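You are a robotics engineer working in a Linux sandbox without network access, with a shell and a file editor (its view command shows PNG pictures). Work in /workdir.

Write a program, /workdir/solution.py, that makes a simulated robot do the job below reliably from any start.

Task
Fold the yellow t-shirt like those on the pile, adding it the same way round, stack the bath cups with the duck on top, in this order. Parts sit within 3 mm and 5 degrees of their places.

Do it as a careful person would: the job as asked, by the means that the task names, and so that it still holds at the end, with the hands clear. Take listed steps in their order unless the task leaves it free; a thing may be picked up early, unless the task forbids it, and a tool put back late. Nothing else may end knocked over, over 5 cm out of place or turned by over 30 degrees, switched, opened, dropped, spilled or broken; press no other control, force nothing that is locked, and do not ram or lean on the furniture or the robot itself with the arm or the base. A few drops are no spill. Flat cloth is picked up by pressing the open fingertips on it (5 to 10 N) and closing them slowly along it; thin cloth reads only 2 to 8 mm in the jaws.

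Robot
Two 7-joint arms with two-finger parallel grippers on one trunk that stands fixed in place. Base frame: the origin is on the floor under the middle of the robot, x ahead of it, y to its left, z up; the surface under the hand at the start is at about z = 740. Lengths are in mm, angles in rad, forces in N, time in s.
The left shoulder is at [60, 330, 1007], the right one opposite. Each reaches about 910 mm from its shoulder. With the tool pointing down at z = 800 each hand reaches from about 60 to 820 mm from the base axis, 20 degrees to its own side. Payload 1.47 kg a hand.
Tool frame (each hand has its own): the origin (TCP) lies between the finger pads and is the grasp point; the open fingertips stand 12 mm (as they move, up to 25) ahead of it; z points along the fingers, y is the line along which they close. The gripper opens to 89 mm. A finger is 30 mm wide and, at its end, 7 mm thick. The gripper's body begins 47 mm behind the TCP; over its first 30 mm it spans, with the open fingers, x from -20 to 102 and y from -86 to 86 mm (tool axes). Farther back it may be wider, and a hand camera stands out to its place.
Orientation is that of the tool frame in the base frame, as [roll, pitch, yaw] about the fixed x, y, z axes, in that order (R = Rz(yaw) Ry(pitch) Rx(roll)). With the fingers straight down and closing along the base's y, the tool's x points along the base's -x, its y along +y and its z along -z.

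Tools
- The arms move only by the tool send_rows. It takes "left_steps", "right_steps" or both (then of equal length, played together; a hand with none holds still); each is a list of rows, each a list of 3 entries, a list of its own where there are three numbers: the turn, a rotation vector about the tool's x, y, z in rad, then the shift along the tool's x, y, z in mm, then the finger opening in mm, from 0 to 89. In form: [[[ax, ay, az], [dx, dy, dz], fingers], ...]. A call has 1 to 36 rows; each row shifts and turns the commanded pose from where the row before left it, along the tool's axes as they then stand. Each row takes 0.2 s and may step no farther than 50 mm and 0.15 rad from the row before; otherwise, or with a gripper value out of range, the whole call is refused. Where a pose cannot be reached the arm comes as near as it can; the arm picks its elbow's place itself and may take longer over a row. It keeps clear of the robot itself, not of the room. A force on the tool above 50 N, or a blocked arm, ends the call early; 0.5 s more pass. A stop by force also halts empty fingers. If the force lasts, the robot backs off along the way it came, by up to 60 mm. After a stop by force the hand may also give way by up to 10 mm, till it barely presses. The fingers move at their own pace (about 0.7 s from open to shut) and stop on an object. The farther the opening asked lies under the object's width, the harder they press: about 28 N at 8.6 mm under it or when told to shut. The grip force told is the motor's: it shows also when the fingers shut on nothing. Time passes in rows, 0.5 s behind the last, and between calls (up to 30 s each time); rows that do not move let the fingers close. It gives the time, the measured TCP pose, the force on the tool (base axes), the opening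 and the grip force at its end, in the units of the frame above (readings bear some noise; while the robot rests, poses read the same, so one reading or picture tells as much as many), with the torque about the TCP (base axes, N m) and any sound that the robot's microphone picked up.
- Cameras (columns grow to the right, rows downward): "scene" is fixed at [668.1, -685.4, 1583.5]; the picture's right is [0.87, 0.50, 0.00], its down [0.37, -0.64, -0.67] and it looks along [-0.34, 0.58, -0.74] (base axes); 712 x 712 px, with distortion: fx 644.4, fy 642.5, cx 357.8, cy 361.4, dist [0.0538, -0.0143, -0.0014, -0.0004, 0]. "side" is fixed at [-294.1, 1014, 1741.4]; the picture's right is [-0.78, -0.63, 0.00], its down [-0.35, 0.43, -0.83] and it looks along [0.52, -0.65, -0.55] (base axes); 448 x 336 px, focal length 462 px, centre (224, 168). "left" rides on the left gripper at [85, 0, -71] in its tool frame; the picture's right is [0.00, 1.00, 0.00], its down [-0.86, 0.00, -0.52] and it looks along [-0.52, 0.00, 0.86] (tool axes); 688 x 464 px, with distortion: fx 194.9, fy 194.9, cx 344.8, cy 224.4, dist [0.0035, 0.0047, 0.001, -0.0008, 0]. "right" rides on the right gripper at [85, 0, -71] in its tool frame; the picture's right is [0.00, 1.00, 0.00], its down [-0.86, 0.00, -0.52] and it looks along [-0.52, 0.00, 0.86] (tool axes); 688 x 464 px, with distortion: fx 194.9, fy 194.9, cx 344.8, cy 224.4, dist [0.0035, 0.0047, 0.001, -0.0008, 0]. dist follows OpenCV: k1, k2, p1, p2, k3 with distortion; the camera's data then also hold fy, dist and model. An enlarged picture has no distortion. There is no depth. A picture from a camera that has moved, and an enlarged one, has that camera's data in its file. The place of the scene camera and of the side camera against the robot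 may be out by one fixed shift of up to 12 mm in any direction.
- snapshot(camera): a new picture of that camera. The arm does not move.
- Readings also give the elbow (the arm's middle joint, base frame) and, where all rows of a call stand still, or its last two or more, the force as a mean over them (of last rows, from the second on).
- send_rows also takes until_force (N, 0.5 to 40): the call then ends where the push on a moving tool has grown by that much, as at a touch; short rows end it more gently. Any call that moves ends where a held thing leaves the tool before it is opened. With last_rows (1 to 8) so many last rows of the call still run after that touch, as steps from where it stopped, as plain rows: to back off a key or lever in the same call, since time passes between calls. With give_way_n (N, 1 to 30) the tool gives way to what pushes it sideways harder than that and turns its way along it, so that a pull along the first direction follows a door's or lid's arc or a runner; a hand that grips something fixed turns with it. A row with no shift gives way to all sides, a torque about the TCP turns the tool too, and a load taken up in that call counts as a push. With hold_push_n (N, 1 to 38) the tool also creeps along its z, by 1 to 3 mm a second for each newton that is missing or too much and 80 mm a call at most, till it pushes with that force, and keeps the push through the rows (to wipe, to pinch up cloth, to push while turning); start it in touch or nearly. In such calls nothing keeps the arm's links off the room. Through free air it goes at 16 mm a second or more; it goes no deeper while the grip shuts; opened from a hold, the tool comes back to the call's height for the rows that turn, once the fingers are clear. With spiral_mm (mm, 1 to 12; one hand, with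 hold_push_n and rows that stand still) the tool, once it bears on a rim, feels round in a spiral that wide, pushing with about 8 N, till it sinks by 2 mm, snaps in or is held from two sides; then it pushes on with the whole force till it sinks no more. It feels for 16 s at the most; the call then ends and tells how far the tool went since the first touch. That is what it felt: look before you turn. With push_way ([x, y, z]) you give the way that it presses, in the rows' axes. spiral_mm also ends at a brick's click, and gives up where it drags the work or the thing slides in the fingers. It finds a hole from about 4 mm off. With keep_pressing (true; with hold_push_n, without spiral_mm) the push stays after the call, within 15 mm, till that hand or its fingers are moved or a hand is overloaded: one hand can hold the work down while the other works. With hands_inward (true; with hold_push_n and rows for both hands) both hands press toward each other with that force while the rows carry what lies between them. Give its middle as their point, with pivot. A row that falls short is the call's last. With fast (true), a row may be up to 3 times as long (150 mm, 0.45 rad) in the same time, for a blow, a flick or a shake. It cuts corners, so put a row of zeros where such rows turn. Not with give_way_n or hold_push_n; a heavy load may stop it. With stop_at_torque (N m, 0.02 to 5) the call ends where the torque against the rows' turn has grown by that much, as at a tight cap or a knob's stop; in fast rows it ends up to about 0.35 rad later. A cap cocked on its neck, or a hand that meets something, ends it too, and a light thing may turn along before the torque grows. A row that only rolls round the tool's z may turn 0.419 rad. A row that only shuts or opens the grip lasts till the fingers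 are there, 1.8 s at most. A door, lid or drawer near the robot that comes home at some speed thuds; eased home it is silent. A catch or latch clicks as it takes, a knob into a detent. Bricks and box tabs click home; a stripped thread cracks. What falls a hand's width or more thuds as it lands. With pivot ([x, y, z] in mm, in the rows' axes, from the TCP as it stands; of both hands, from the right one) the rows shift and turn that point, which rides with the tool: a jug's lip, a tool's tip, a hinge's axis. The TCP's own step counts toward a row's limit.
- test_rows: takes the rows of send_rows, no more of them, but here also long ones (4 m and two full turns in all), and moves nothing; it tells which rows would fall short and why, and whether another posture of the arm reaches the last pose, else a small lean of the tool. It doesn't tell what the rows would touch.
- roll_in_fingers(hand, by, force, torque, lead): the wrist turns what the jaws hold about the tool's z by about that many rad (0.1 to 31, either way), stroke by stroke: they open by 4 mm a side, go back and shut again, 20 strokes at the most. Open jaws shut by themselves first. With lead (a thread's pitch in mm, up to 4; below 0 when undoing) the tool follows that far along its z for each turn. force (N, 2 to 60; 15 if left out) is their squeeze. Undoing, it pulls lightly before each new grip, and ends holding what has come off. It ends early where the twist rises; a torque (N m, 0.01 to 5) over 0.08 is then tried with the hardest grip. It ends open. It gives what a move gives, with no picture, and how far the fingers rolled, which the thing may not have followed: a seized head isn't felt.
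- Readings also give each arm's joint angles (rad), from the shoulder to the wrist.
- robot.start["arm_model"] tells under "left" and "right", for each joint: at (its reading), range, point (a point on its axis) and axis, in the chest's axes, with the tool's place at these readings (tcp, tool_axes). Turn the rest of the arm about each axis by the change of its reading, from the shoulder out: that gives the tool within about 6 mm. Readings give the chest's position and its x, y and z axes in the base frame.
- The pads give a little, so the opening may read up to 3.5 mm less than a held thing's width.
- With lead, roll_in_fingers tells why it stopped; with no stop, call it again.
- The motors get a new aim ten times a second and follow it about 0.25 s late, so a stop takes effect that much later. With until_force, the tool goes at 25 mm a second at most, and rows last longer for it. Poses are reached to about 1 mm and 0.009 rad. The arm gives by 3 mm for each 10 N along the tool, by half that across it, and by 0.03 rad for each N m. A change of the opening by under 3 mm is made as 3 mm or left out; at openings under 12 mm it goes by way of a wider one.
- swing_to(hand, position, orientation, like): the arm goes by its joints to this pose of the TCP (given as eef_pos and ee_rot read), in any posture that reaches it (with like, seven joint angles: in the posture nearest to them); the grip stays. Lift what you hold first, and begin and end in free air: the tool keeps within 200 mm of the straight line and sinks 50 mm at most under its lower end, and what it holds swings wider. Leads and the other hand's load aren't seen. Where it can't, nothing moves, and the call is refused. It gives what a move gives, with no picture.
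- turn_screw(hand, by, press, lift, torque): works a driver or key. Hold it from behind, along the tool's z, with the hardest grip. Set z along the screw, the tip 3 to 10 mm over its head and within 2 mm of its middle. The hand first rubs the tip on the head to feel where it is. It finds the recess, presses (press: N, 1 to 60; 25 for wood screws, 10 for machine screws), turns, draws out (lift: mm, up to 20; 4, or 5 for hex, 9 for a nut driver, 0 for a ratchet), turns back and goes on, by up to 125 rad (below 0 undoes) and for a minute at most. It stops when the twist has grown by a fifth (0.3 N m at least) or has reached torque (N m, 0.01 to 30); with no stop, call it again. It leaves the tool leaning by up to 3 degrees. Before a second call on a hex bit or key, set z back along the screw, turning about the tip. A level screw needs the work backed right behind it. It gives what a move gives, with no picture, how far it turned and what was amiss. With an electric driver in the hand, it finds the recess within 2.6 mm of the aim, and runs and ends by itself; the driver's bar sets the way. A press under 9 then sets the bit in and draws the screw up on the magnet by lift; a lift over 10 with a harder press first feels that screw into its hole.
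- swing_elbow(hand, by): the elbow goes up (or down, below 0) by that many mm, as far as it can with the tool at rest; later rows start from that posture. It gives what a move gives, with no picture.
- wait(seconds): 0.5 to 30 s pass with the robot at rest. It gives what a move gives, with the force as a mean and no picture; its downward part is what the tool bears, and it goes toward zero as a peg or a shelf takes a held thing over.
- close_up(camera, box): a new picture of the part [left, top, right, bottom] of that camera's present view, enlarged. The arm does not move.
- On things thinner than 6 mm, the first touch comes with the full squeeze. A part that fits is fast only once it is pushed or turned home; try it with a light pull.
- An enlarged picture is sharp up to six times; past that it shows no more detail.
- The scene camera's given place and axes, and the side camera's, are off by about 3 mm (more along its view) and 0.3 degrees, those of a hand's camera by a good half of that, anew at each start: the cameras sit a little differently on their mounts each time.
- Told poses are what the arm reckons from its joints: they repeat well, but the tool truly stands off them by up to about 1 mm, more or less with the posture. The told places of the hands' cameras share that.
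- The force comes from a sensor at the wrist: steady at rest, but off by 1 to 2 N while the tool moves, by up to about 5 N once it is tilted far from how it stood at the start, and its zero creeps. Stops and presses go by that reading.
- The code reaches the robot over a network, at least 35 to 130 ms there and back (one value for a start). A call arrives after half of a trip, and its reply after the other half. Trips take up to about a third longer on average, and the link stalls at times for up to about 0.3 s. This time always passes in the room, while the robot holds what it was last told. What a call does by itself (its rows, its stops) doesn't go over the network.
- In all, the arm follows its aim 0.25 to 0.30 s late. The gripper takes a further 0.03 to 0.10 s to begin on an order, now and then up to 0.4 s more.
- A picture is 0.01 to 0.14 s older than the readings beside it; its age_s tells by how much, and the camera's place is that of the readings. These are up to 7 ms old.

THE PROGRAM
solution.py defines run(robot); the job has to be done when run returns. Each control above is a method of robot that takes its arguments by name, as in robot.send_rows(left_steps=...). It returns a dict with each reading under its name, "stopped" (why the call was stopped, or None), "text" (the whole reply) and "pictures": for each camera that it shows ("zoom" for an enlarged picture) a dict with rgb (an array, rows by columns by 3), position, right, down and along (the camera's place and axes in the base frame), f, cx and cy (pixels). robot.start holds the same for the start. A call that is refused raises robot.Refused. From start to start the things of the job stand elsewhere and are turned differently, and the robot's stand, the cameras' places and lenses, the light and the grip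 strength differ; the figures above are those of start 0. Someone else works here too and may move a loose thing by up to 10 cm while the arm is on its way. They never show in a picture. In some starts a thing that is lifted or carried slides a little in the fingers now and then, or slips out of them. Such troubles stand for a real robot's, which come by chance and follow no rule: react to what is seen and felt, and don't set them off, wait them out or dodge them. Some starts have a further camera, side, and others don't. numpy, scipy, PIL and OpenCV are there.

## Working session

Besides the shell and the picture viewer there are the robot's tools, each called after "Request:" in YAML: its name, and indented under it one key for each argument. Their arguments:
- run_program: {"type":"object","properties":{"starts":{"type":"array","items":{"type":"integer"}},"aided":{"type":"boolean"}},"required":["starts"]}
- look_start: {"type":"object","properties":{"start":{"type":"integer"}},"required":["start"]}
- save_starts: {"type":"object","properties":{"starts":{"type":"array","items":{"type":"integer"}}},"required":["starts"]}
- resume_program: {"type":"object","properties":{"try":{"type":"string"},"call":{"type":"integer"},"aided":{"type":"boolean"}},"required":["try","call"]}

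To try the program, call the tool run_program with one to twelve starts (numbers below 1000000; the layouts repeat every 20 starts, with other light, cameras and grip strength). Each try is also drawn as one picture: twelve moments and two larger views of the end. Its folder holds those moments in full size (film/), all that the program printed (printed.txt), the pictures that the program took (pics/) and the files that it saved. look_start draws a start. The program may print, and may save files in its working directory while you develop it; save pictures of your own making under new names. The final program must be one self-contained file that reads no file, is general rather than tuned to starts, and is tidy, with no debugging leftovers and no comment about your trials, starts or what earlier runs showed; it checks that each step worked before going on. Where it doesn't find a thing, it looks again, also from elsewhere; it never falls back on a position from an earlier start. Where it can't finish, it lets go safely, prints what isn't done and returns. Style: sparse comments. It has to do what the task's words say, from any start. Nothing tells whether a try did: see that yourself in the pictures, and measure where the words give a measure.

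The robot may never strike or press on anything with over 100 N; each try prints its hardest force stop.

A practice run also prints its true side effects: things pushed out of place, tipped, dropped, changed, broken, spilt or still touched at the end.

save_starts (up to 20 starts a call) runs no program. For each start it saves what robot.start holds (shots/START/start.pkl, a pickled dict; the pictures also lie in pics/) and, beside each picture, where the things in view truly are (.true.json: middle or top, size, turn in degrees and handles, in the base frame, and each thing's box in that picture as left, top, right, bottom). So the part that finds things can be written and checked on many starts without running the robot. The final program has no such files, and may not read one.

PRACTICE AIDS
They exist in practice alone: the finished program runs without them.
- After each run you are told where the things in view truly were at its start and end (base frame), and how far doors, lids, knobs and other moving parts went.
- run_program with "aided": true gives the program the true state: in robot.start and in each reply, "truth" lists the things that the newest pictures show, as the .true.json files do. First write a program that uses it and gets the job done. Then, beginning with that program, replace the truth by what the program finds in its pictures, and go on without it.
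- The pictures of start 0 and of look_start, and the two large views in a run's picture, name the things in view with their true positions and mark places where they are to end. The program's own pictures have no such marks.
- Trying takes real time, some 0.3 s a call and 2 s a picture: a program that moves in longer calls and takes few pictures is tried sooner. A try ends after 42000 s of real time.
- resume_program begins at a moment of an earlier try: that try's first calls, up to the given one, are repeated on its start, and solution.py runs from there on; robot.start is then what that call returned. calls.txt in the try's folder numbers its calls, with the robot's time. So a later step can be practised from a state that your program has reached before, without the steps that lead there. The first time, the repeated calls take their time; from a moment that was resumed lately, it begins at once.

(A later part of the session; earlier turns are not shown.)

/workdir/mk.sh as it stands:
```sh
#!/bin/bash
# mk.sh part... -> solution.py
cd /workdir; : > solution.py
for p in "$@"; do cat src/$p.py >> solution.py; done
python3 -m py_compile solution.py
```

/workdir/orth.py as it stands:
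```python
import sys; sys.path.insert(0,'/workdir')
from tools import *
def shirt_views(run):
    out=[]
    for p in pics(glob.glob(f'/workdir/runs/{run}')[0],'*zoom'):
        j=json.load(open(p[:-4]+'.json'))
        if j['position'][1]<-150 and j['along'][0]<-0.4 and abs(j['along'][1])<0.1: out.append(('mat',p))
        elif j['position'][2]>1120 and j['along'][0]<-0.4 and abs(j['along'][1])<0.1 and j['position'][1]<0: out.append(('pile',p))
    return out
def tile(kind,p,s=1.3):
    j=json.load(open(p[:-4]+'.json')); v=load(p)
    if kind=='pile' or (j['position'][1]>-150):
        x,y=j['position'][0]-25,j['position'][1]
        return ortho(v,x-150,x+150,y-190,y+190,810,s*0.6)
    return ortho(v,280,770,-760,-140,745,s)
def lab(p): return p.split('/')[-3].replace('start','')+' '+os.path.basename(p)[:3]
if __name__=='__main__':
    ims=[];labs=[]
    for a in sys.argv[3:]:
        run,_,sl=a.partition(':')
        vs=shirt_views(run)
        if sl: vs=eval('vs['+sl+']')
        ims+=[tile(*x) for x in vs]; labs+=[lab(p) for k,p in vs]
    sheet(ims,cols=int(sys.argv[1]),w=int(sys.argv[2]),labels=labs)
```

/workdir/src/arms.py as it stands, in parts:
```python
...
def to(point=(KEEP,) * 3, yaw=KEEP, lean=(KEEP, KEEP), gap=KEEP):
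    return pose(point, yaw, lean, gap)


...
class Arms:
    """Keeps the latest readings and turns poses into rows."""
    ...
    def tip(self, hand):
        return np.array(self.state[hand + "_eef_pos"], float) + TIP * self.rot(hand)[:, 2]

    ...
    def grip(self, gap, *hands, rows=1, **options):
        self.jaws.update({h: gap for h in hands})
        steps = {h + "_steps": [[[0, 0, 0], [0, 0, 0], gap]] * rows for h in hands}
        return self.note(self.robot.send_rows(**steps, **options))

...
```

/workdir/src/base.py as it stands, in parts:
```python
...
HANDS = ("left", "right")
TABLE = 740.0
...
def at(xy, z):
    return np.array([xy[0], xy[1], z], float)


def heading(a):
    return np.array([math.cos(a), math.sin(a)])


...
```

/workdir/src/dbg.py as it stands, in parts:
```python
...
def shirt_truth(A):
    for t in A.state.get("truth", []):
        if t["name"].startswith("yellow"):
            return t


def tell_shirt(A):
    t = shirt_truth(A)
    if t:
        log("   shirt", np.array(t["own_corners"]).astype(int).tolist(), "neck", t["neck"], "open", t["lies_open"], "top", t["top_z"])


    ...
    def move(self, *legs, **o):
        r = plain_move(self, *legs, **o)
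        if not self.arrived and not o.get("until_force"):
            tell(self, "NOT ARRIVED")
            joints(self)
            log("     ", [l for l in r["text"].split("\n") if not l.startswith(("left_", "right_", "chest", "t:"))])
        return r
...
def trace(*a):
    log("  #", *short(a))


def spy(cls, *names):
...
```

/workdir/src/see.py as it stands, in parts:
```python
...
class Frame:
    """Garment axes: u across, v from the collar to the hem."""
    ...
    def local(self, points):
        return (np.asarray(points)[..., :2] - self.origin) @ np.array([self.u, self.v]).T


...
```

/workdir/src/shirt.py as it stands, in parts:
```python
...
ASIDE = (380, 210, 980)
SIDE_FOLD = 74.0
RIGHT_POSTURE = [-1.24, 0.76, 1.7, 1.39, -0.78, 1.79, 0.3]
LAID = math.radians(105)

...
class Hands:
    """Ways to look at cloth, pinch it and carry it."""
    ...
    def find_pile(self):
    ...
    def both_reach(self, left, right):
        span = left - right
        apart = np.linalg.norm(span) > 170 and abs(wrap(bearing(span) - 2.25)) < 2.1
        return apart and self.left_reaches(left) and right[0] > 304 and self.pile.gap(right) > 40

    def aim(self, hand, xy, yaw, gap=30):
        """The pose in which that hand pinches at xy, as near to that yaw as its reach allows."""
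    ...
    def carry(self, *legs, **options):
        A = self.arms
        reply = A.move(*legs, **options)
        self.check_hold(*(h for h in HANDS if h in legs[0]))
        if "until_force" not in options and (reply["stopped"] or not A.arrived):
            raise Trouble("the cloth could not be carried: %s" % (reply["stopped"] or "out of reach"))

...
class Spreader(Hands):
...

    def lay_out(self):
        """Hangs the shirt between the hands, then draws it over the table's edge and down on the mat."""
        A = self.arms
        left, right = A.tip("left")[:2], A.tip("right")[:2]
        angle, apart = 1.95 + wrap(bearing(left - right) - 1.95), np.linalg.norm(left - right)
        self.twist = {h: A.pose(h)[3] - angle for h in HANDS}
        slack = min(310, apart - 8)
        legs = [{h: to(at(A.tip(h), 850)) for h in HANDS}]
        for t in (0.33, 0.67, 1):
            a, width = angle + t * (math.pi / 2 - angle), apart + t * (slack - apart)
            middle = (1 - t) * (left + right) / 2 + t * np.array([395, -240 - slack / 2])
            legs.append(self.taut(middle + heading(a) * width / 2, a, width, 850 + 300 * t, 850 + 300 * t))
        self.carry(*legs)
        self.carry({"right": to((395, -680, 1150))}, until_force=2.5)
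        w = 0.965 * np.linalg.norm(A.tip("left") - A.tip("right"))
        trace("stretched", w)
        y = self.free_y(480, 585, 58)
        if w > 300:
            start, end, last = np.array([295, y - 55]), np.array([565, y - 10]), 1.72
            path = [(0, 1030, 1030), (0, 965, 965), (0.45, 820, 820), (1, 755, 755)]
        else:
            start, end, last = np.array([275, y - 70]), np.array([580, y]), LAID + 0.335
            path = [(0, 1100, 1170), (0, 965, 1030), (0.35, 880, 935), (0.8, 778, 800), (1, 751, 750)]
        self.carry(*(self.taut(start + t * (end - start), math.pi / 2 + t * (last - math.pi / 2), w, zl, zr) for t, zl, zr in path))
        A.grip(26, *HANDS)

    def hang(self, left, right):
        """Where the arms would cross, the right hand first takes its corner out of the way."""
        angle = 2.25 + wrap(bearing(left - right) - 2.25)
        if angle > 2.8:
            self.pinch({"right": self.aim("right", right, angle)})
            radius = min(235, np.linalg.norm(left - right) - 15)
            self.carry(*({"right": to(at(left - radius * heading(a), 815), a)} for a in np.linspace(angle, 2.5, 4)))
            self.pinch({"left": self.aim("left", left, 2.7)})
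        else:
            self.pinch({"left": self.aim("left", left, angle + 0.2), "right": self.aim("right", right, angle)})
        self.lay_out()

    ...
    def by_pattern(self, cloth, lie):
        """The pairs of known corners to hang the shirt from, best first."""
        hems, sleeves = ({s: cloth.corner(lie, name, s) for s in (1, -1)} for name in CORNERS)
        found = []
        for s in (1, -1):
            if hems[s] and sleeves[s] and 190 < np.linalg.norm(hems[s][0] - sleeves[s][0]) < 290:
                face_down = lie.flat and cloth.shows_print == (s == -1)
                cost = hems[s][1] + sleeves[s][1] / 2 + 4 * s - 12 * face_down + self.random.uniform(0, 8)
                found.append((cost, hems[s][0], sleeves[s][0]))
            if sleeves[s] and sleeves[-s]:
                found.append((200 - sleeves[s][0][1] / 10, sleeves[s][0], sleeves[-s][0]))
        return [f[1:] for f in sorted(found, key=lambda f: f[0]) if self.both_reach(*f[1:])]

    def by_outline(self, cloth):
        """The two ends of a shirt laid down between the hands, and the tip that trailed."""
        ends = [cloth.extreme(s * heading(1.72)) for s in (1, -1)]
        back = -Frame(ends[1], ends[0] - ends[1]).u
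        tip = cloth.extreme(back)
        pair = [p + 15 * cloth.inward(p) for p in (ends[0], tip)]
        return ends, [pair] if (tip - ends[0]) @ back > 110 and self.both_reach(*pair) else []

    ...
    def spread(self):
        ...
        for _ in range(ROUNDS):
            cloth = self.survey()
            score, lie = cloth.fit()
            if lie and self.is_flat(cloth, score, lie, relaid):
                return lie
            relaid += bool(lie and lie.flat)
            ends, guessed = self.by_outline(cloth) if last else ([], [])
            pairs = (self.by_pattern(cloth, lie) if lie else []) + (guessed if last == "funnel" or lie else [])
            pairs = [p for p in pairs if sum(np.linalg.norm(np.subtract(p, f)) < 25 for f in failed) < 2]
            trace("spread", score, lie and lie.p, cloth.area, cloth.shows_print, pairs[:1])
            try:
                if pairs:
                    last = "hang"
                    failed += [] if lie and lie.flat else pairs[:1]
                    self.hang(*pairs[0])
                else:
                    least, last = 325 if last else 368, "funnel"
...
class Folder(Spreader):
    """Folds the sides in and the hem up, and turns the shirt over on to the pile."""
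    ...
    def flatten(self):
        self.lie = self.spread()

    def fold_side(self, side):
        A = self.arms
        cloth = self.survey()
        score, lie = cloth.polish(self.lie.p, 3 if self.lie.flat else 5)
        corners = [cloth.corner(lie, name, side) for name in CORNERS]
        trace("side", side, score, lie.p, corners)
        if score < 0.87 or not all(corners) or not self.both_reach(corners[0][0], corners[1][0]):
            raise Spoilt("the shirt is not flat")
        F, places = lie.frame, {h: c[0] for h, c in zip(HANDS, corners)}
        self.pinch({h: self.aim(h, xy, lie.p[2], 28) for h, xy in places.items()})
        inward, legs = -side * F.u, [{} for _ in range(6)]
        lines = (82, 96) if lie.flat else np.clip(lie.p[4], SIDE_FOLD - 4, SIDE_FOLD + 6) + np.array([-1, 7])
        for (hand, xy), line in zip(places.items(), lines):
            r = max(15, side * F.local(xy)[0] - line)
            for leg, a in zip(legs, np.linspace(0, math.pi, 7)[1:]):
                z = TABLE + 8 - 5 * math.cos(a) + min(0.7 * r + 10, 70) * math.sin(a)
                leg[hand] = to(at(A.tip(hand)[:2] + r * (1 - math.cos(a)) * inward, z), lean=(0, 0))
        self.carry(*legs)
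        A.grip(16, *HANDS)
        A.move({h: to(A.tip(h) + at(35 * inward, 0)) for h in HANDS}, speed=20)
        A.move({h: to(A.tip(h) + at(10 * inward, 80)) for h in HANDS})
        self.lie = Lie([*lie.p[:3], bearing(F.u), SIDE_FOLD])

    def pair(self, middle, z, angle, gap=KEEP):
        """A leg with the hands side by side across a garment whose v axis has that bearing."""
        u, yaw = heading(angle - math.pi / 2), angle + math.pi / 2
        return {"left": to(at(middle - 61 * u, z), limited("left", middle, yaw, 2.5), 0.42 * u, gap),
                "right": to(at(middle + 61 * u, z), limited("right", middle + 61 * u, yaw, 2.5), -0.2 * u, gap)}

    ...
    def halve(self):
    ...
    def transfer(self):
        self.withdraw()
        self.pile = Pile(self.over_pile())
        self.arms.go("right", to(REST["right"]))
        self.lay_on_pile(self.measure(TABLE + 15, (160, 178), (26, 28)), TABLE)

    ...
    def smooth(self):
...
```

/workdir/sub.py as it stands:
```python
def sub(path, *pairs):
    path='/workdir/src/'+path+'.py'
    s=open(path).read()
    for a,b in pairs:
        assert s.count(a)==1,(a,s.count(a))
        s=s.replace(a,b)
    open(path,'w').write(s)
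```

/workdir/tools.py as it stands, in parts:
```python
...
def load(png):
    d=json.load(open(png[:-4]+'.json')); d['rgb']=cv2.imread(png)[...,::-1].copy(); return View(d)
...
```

View /workdir/v/a.jpg

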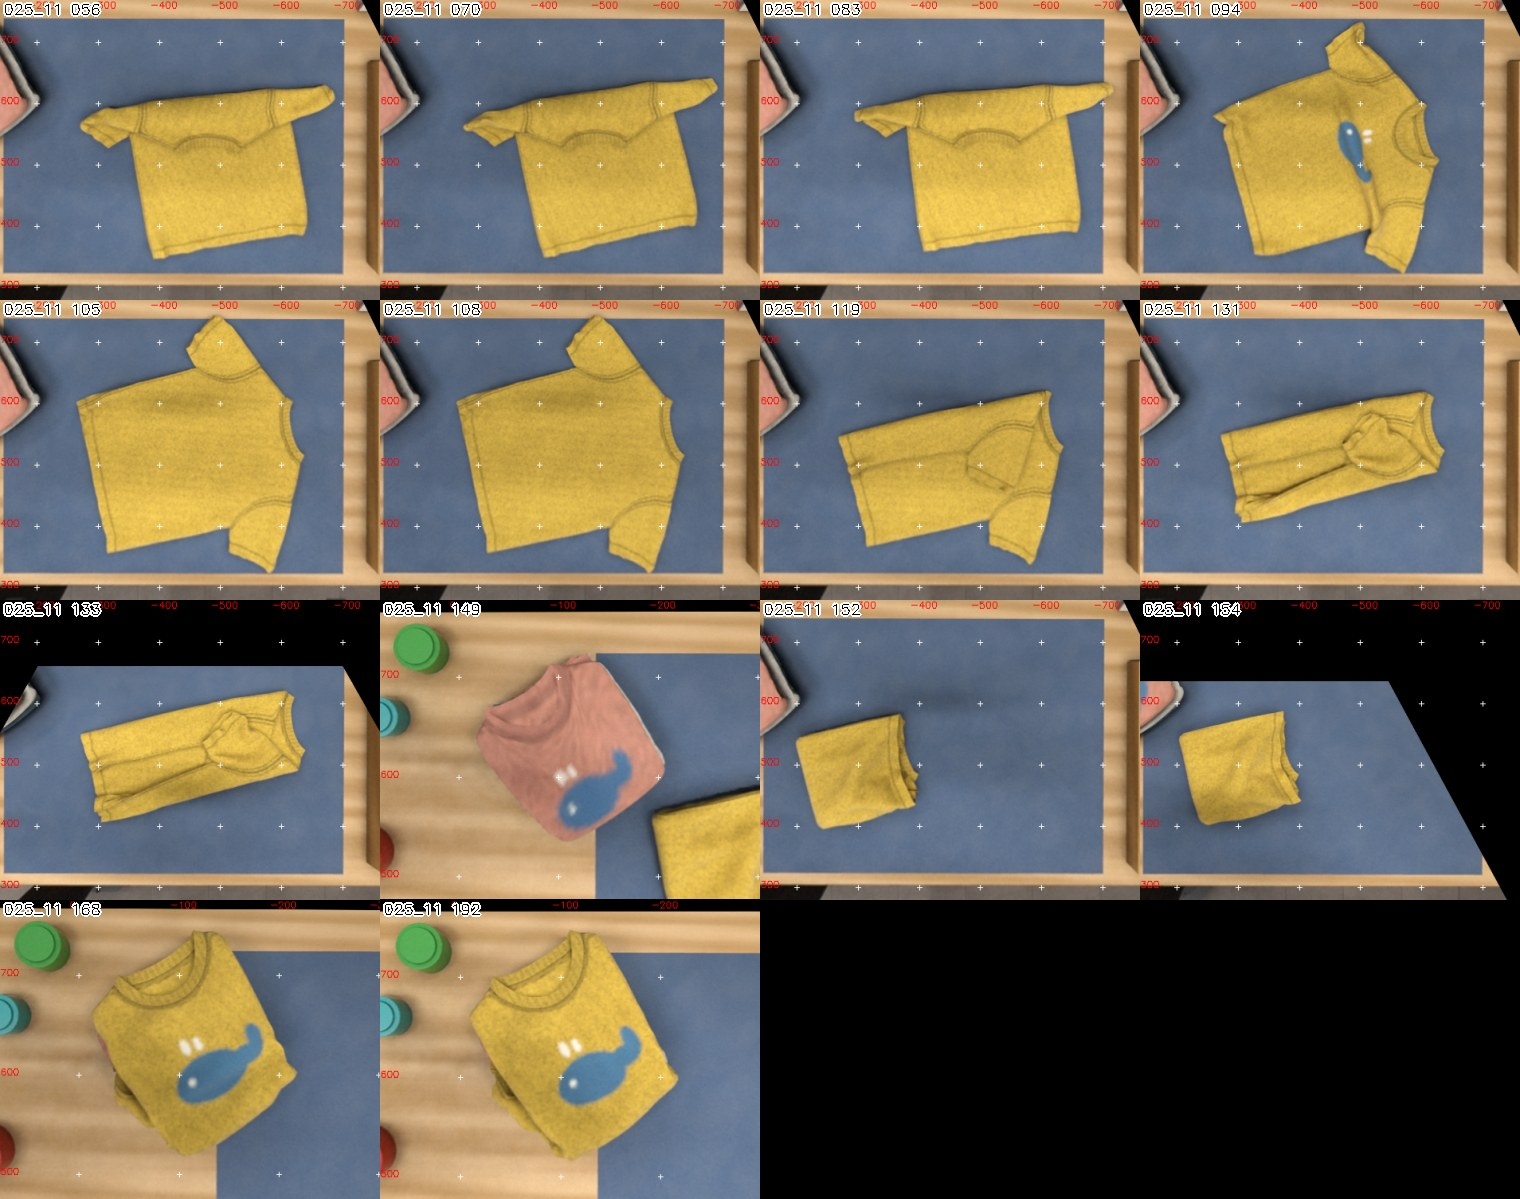

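```bash
cd /workdir && cat > /tmp/p.py <<'EOF'
from sub import sub
sub('shirt',
('''    def lay_out(self):
        """Hangs the shirt between the hands, then draws it over the table's edge and down on the mat."""
''','''    def lay_out(self, by_side=False):
        """Hangs the shirt between the hands, then draws it over the table's edge and down on the mat."""
'''),
('''        slack = min(310, apart - 8)
''','''        slack = SIDE_HOLD - 8 if by_side else min(310, apart - 8)
'''),
('''        self.carry({"right": to((395, -680, 1150))}, until_force=2.5)
        w = 0.965 * np.linalg.norm(A.tip("left") - A.tip("right"))
        trace("stretched", w)
''','''        w = SIDE_HOLD
        if not by_side:
            self.carry({"right": to((395, -680, 1150))}, until_force=2.5)
            w = 0.965 * np.linalg.norm(A.tip("left") - A.tip("right"))
            trace("stretched", w)
'''),
('''        else:
            start, end, last = np.array([275, y - 70])''','''        else:
            w = min(w, SIDE_HOLD)
            start, end, last = np.array([275, y - 70])'''),
('''    def hang(self, left, right):''','''    def hang(self, left, right, by_side):'''),
('''"right": self.aim("right", right, angle)})
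        self.lay_out()''','''"right": self.aim("right", right, angle)})
        self.lay_out(by_side)'''),
('''                face_down = lie.flat and cloth.shows_print == (s == -1)
                cost = hems[s][1] + sleeves[s][1] / 2 + 4 * s - 12 * face_down + self.random.uniform(0, 8)
                found.append((cost, hems[s][0], sleeves[s][0]))''','''                cost = hems[s][1] + sleeves[s][1] / 2 + 20 * s * lie.flat + self.random.uniform(0, 15)
                found.append((cost, hems[s][0], sleeves[s][0], True))'''),
('''sleeves[s][0], sleeves[-s][0]))
        return [f[1:] for f in sorted(found, key=lambda f: f[0]) if self.both_reach(*f[1:])]''','''sleeves[s][0], sleeves[-s][0], False))
        return [f[1:] for f in sorted(found, key=lambda f: f[0]) if self.both_reach(*f[1:3])]'''),
('''        return ends, [pair] if''','''        return ends, [(*pair, False)] if'''),
('''np.linalg.norm(np.subtract(p, f)) < 25''','''np.linalg.norm(np.subtract(p[:2], f[:2])) < 25'''),
('SIDE_FOLD = 74.0\n','SIDE_FOLD = 74.0\nSIDE_HOLD = 243.0\n'),
('''        lines = (82, 96) if lie.flat else np.clip(lie.p[4], SIDE_FOLD - 4, SIDE_FOLD + 6) + np.array([-1, 7])
''','''        lines = V["far"] if lie.flat else V["near"]
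'''),
('''z = TABLE + 8 - 5 * math.cos(a) + min(0.7 * r + 10, 70) * math.sin(a)''','''z = TABLE + 3 + V["z"][side] * (1 - math.cos(a)) / 2 + min(0.7 * r + 5, 70) * math.sin(a)'''),
('''        A.grip(16, *HANDS)
        A.move({h: to(A.tip(h) + at(35 * inward, 0)) for h in HANDS}, speed=20)
''','''        A.grip(V["gap"], *HANDS)
        A.move({h: to(A.tip(h) + at(V["brush"][0] * inward, V["brush"][1])) for h in HANDS}, speed=20)
'''),
)
EOF
python3 /tmp/p.py
cat > src/f.py <<'EOF'


def outline_at(cloth, F, vs=(50, 110, 170, 230, 290, 325)):
    e = F.local(cloth.edge)
    return [[round(x) for x in (e[abs(e[:, 1] - v) < 4, 0].min(), e[abs(e[:, 1] - v) < 4, 0].max())] for v in vs if (abs(e[:, 1] - v) < 4).any()]


_survey = Hands.survey
def survey(self):
    c = _survey(self)
    tell_shirt(self.arms)
    t = shirt_truth(self.arms)
    if t and getattr(self, "lie", None):
        angle = self.lie.p[2]
        F = Frame(np.array(t["neck"][:2]) - 15 * heading(angle), heading(angle))
        trace("outline", outline_at(c, F), F.local(np.array(t["own_corners"])))
    return c
Hands.survey = survey
EOF
cat > src/e.py <<'EOF'


ROUNDS, STAGE, MISSES = 9, 0, 0
V = dict(far=(90, 100), near=(86, 96), z={1: 15, -1: 19}, gap=18, brush=(25, 6))
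spy(Hands, "pinch")
def run(robot):
    f = Folder(Arms(robot))
    f.find_pile()
    f.flatten()
    f.fold_side(1)
    f.fold_side(-1)
    f.halve()
    f.transfer()
    f.smooth()
EOF
./mk.sh base arms see toysee dbg shirt toys main f e
```

```text
(no output)
```

Request:
resume_program:
  try: "025_start11"
  call: 79
  aided: true

```text
start 11: the program ran to its end; ended at 371 s after 89 calls; force stops 0; side effects: none; picture: runs/028_start11/film.png
truly, at the start (base frame, mm): yellow t-shirt middle [412.0, -392.0, 773.0], its own corners (two of the hem, then the upper outer ends) [[467.0, -362.0, 742.0], [420.0, -375.0, 742.0], [335.0, -342.0, 744.0], [445.0, -494.0, 741.0]], the middle of its top edge [334.0, -435.0, 750.0], 24% lying open; orange bath cup middle [364.0, 208.0, 756.0], turned 72.0 degrees; green bath cup middle [740.0, 58.0, 756.0], turned 74.0 degrees; teal bath cup middle [661.0, 102.0, 756.0], turned 116.0 degrees; blue bath cup middle [361.0, 62.0, 756.0], turned 74.0 degrees; purple bath cup middle [684.0, 219.0, 756.0], turned 127.0 degrees; toy duck middle [483.0, 220.0, 760.0], turned -49.0 degrees; red bath cup middle [500.0, 130.0, 756.0], turned 90.0 degrees; folded pink t-shirt middle [629.0, -114.0, 790.0], turned -54.0 degrees; folded cream t-shirt middle [633.0, -121.0, 770.0], turned -53.0 degrees; folded blue t-shirt middle [634.0, -113.0, 750.0], turned -56.0 degrees; red square bottle middle [485.0, 525.0, 792.0], turned -87.0 degrees
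truly, at the end (base frame, mm): yellow t-shirt middle [605.0, -129.0, 810.0], its own corners (two of the hem, then the upper outer ends) [[648.0, -5.0, 821.0], [743.0, -132.0, 807.0], [584.0, -100.0, 811.0], [608.0, -144.0, 805.0]], the middle of its top edge [658.0, -85.0, 806.0], 34% lying open; orange bath cup middle [364.0, 208.0, 756.0], turned 72.0 degrees; green bath cup middle [740.0, 58.0, 756.0], turned 74.0 degrees; teal bath cup middle [661.0, 102.0, 756.0], turned 116.0 degrees; blue bath cup middle [361.0, 62.0, 756.0], turned 74.0 degrees; purple bath cup middle [684.0, 219.0, 756.0], turned 127.0 degrees; toy duck middle [483.0, 220.0, 760.0], turned -49.0 degrees; red bath cup middle [500.0, 130.0, 756.0], turned 90.0 degrees; folded pink t-shirt middle [629.0, -114.0, 790.0], turned -54.0 degrees; folded cream t-shirt middle [633.0, -121.0, 770.0], turned -53.0 degrees; folded blue t-shirt middle [634.0, -113.0, 750.0], turned -56.0 degrees; red square bottle middle [485.0, 525.0, 792.0], turned -87.0 degrees; blue square bottle middle [575.0, 525.0, 792.0], turned -84.0 degrees
```

```bash
cd /workdir; cut -c1-250 runs/028_start11/log.txt; python3 orth.py 4 380 028_start11
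```

```text
   shirt [[356, -318, 743], [595, -272, 746], [742, -501, 747], [340, -589, 748]] neck [558.0, -617.0, 742.0] open 1.0 top 755.0
  # flat? 0.94 [4.23, 6.91, 7.9, 9.6] 94076
   shirt [[356, -318, 743], [595, -272, 746], [742, -501, 747], [340, -589, 748]] neck [558.0, -617.0, 742.0] open 1.0 top 755.0
  # outline [[-129, 134], [-213, 204], [-126, 133], [-127, 132], [-125, 129], [-124, 128]] [[-129, 352], [114, 343], [206, 86], [-206, 92]]
  # side 1 0.94 [520, -453, 1.8, 0.0, 999] [[[596, -281], 4.23], [[729, -491], 7.9]]
[1168|242.8] pinch L[ 598 -289  749] y1.80 l0.53 o2.7 f[1.  1.1 1.6] R[ 728 -492  743] y1.80 l0.00 o2.7 f[-0.5  0.2  2.5] e-480
   shirt [[368, -316, 742], [525, -290, 752], [521, -542, 760], [354, -587, 748]] neck [572.0, -614.0, 742.0] open 0.78 top 764.0
  # outline [[-131, 74], [-209, 76], [-128, 77], [-129, 77], [-127, 75], [-127, 72]] [[-131, 352], [28, 341], [-33, 97], [-206, 91]]
  # side -1 0.96 [529, -447, 1.82, 0.24, 80] [[[387, -324], 4.28], [[360, -572], 5.29]]
[1296|266.7] pinch L[ 387 -326  744] y1.82 l0.08 o2.4 f[ 0.4 -0.3  0.6] R[ 360 -572  743] y1.82 l0.01 o2.4 f[0. 0. 1.] e-534
   shirt [[423, -304, 756], [524, -292, 753], [514, -544, 755], [558, -533, 761]] neck [562.0, -617.0, 742.0] open 0.59 top 768.0
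  # outline [[-83, 76], [-83, 80], [-80, 83], [-80, 87], [-80, 87], [-79, 85]] [[-58, 352], [43, 339], [-29, 98], [17, 97]]
  # box [523, -454] 102 [167, 343] 0.95 False
[1382|287.2] pinch L[ 429 -311  750] y3.36 l0.42 o2.4 f[-0.4  0.4  1.9] R[ 548 -284  746] y3.36 l0.20 o2.7 f[-0.5 -1.1  4.5] e-502
  # dragged 240 259 3.78
   shirt [[462, -453, 747], [559, -419, 744], [457, -292, 751], [509, -290, 756]] neck [509.0, -362.0, 742.0] open 0.34 top 785.0
  # outline [[-87, 83], [-86, 84]] [[-68, -62], [35, -53], [-33, 96], [18, 85]]
  # box [503, -337] 103 [167, 196] 0.92 False
[1528|322.0] pinch L[ 425 -271  752] y3.37 l0.42 o7.5 f[-0.7  0.2  3.1] R[ 544 -242  750] y3.37 l0.20 o7.5 f[-0.2  0.3  3.8] e-466
  # on pile [-1.61, 11] 0.57 [191, 185] [[-15, 7.49], [13, 15]] 0.88 True
  # on pile [-2.57, 11] 0.57 [191, 184] [[-16, 7.14], [11, 14]] 0.88 True
```

View /workdir/v/a.jpg

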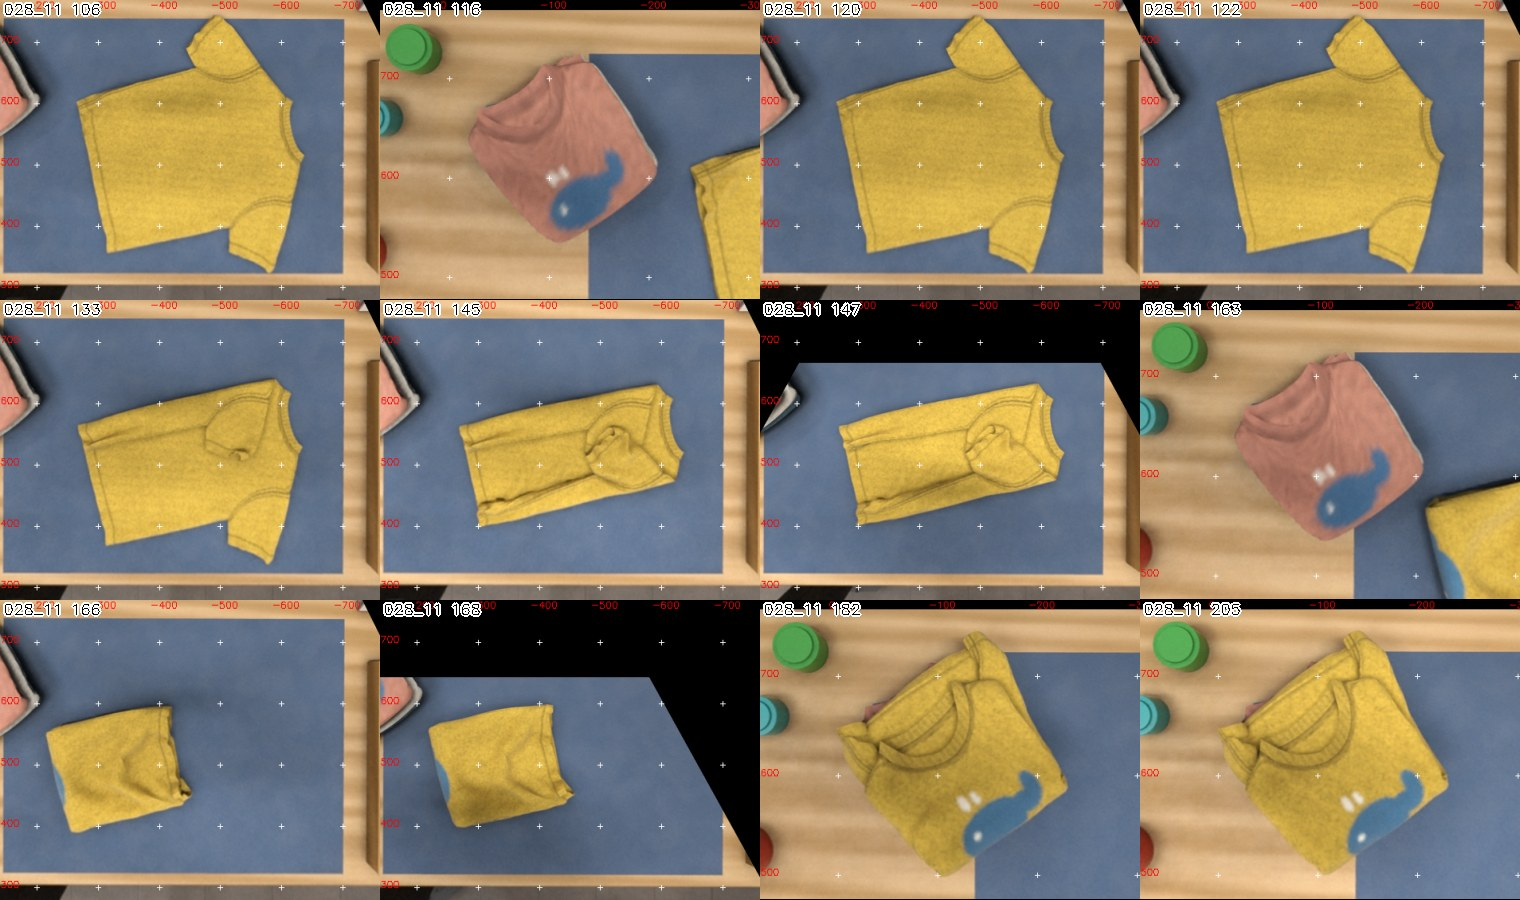

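```bash
cd /workdir && grep -n "171" runs/025_start11/*.py 2>/dev/null | head; ls runs/025_start11 | head; python3 - <<'EOF'
import json,glob
for s in range(20):
    t=json.load(open(glob.glob(f'/workdir/shots/{s}/pics/*scene*.true.json')[0] if glob.glob(f'/workdir/shots/{s}/pics/*scene*.true.json') else glob.glob(f'/workdir/shots/{s}/**/*scene*.true.json',recursive=True)[0]))
    t=t if isinstance(t,list) else t.get('things',t)
    p=[x for x in t if 'pink' in x['name']][0]
    cups=[x for x in t if 'cup' in x['name'] or 'duck' in x['name']]
    k=[k for k in p if k.startswith(('mid','cent','turn'))]
    print(s,[p[i] for i in k], min((c[k[0]][1],c[k[0]][0]) for c in cups))
EOF
cat > /tmp/p.py <<'EOF'
from sub import sub
sub('shirt',
('((171, 150), (111, 130), (40, 100), (-15, 58))','((171, 150), (111, 125), (70, 95), (V["release"], 58))'),
('self.pair(F(aside, collar - 15), TABLE + 130, angle)','self.pair(F(aside, collar + V["release"] - 10), TABLE + 130, angle)'),
)
sub('e',('far=(90, 100), near=(86, 96)','release=38, far=(74, 98), near=(75, 90)'),
("    f.halve()\n","    f.halve()\n"))
EOF
python3 /tmp/p.py; ./mk.sh base arms see toysee dbg shirt toys main f e
```

```text
1013:        self.carry(*(self.pair(F(aside, collar + v), TABLE + z, angle) for v, z in ((171, 150), (111, 125), (31, 85))))
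calls.txt
film
film.png
log.txt
pics
printed.txt
solution.py
0 [[453.0, -49.0, 790.0]] (110.0, 700.0)
1 [[585.0, -51.0, 790.0]] (19.0, 765.0)
2 [[483.0, -39.0, 790.0]] (113.0, 384.0)
3 [[580.0, -60.0, 790.0]] (0.0, 407.0)
4 [[507.0, -43.0, 790.0]] (123.0, 388.0)
5 [[608.0, -113.0, 790.0]] (121.0, 409.0)
6 [[468.0, -34.0, 790.0]] (105.0, 756.0)
7 [[507.0, -108.0, 790.0]] (58.0, 700.0)
8 [[562.0, -34.0, 790.0]] (70.0, 355.0)
9 [[511.0, -57.0, 790.0]] (21.0, 698.0)
10 [[622.0, -58.0, 790.0]] (25.0, 391.0)
11 [[629.0, -114.0, 790.0]] (58.0, 740.0)
12 [[588.0, -94.0, 790.0]] (47.0, 420.0)
13 [[603.0, -121.0, 790.0]] (29.0, 593.0)
14 [[584.0, -59.0, 790.0]] (136.0, 356.0)
15 [[470.0, -38.0, 790.0]] (108.0, 653.0)
16 [[532.0, -22.0, 790.0]] (0.0, 717.0)
17 [[484.0, -69.0, 790.0]] (88.0, 358.0)
18 [[449.0, -52.0, 790.0]] (22.0, 674.0)
19 [[629.0, -104.0, 790.0]] (46.0, 467.0)
```

Request:
resume_program:
  try: "025_start11"
  call: 79
  aided: true

```text
start 11: the program ran to its end; ended at 370 s after 89 calls; force stops 0; side effects: none; picture: runs/029_start11/film.png
truly, at the start (base frame, mm): yellow t-shirt middle [412.0, -392.0, 773.0], its own corners (two of the hem, then the upper outer ends) [[467.0, -362.0, 742.0], [420.0, -375.0, 742.0], [335.0, -342.0, 744.0], [445.0, -494.0, 741.0]], the middle of its top edge [334.0, -435.0, 750.0], 24% lying open; orange bath cup middle [364.0, 208.0, 756.0], turned 72.0 degrees; green bath cup middle [740.0, 58.0, 756.0], turned 74.0 degrees; teal bath cup middle [661.0, 102.0, 756.0], turned 116.0 degrees; blue bath cup middle [361.0, 62.0, 756.0], turned 74.0 degrees; purple bath cup middle [684.0, 219.0, 756.0], turned 127.0 degrees; toy duck middle [483.0, 220.0, 760.0], turned -49.0 degrees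; red bath cup middle [500.0, 130.0, 756.0], turned 90.0 degrees; folded pink t-shirt middle [629.0, -114.0, 790.0], turned -54.0 degrees; folded cream t-shirt middle [633.0, -121.0, 770.0], turned -53.0 degrees; folded blue t-shirt middle [634.0, -113.0, 750.0], turned -56.0 degrees; red square bottle middle [485.0, 525.0, 792.0], turned -87.0 degrees
truly, at the end (base frame, mm): yellow t-shirt middle [618.0, -117.0, 812.0], its own corners (two of the hem, then the upper outer ends) [[638.0, -14.0, 802.0], [701.0, -136.0, 804.0], [625.0, -84.0, 815.0], [657.0, -128.0, 811.0]], the middle of its top edge [701.0, -64.0, 802.0], 31% lying open; orange bath cup middle [364.0, 208.0, 756.0], turned 72.0 degrees; green bath cup middle [740.0, 58.0, 756.0], turned 74.0 degrees; teal bath cup middle [661.0, 102.0, 756.0], turned 116.0 degrees; blue bath cup middle [361.0, 62.0, 756.0], turned 74.0 degrees; purple bath cup middle [684.0, 219.0, 756.0], turned 127.0 degrees; toy duck middle [483.0, 220.0, 760.0], turned -49.0 degrees; red bath cup middle [500.0, 130.0, 756.0], turned 90.0 degrees; folded pink t-shirt middle [629.0, -114.0, 790.0], turned -55.0 degrees; folded cream t-shirt middle [633.0, -121.0, 770.0], turned -53.0 degrees; folded blue t-shirt middle [634.0, -113.0, 750.0], turned -56.0 degrees; red square bottle middle [485.0, 525.0, 792.0], turned -87.0 degrees; blue square bottle middle [575.0, 525.0, 792.0], turned -84.0 degrees
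```

```bash
cd /workdir; cut -c1-250 runs/029_start11/log.txt | tail -n +7; python3 orth.py 3 480 029_start11:4:
```

```text
   shirt [[368, -315, 742], [506, -296, 754], [529, -539, 763], [354, -586, 748]] neck [572.0, -614.0, 742.0] open 0.77 top 763.0
  # outline [[-133, 75], [-205, 76], [-130, 75], [-132, 71], [-132, 65], [-133, 60]] [[-137, 350], [2.13, 340], [-26, 97], [-207, 88]]
  # side -1 0.96 [529, -447, 1.83, 0.28, 78] [[[387, -324], 6.09], [[360, -570], 6.47]]
[291|266.4] pinch L[ 388 -326  743] y1.83 l0.08 o2.4 f[0.  0.2 1.4] R[ 360 -570  743] y1.83 l0.00 o2.4 f[0.  0.1 1.2] e-534
   shirt [[439, -301, 757], [504, -298, 754], [523, -540, 758], [565, -532, 762]] neck [563.0, -616.0, 742.0] open 0.57 top 772.0
  # outline [[-78, 77], [-78, 82], [-76, 85], [-77, 84], [-75, 82], [-72, 78]] [[-40, 351], [24, 338], [-19, 99], [23, 96]]
  # box [525, -452] 104 [163, 345] 0.94 False
[423|287.0] pinch L[ 426 -311  748] y3.39 l0.42 o3.1 f[-0.6  0.9  0.7] R[ 545 -280  746] y3.39 l0.20 o2.4 f[-0.1 -0.7  2.9] e-499
  # dragged 255 280 -1.69
   shirt [[445, -365, 749], [514, -338, 744], [453, -268, 755], [500, -261, 757]] neck [495.0, -342.0, 742.0] open 0.28 top 779.0
  # outline [[-89, 77], [-84, 83], [-79, 86]] [[-54, 5.42], [19, 14], [-22, 97], [25, 92]]
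  # box [476, -268] 100 [160, 172] 0.93 False
[605|322.4] pinch L[ 404 -210  753] y3.32 l0.42 o6.1 f[-0.6  0.7  4.5] R[ 525 -185  749] y3.32 l0.20 o7.1 f[-0.4 -0.7  5.9] e-433
  # on pile [3.17, 0.17] -1.15 [168, 181] [[-0.04, -1.37], [5.03, 1.97]] 0.92 True
  # on pile [3.05, -1.07] 0.0 [166, 187] [[1.62, -5.77], [4.48, 3.64]] 0.93 True
```

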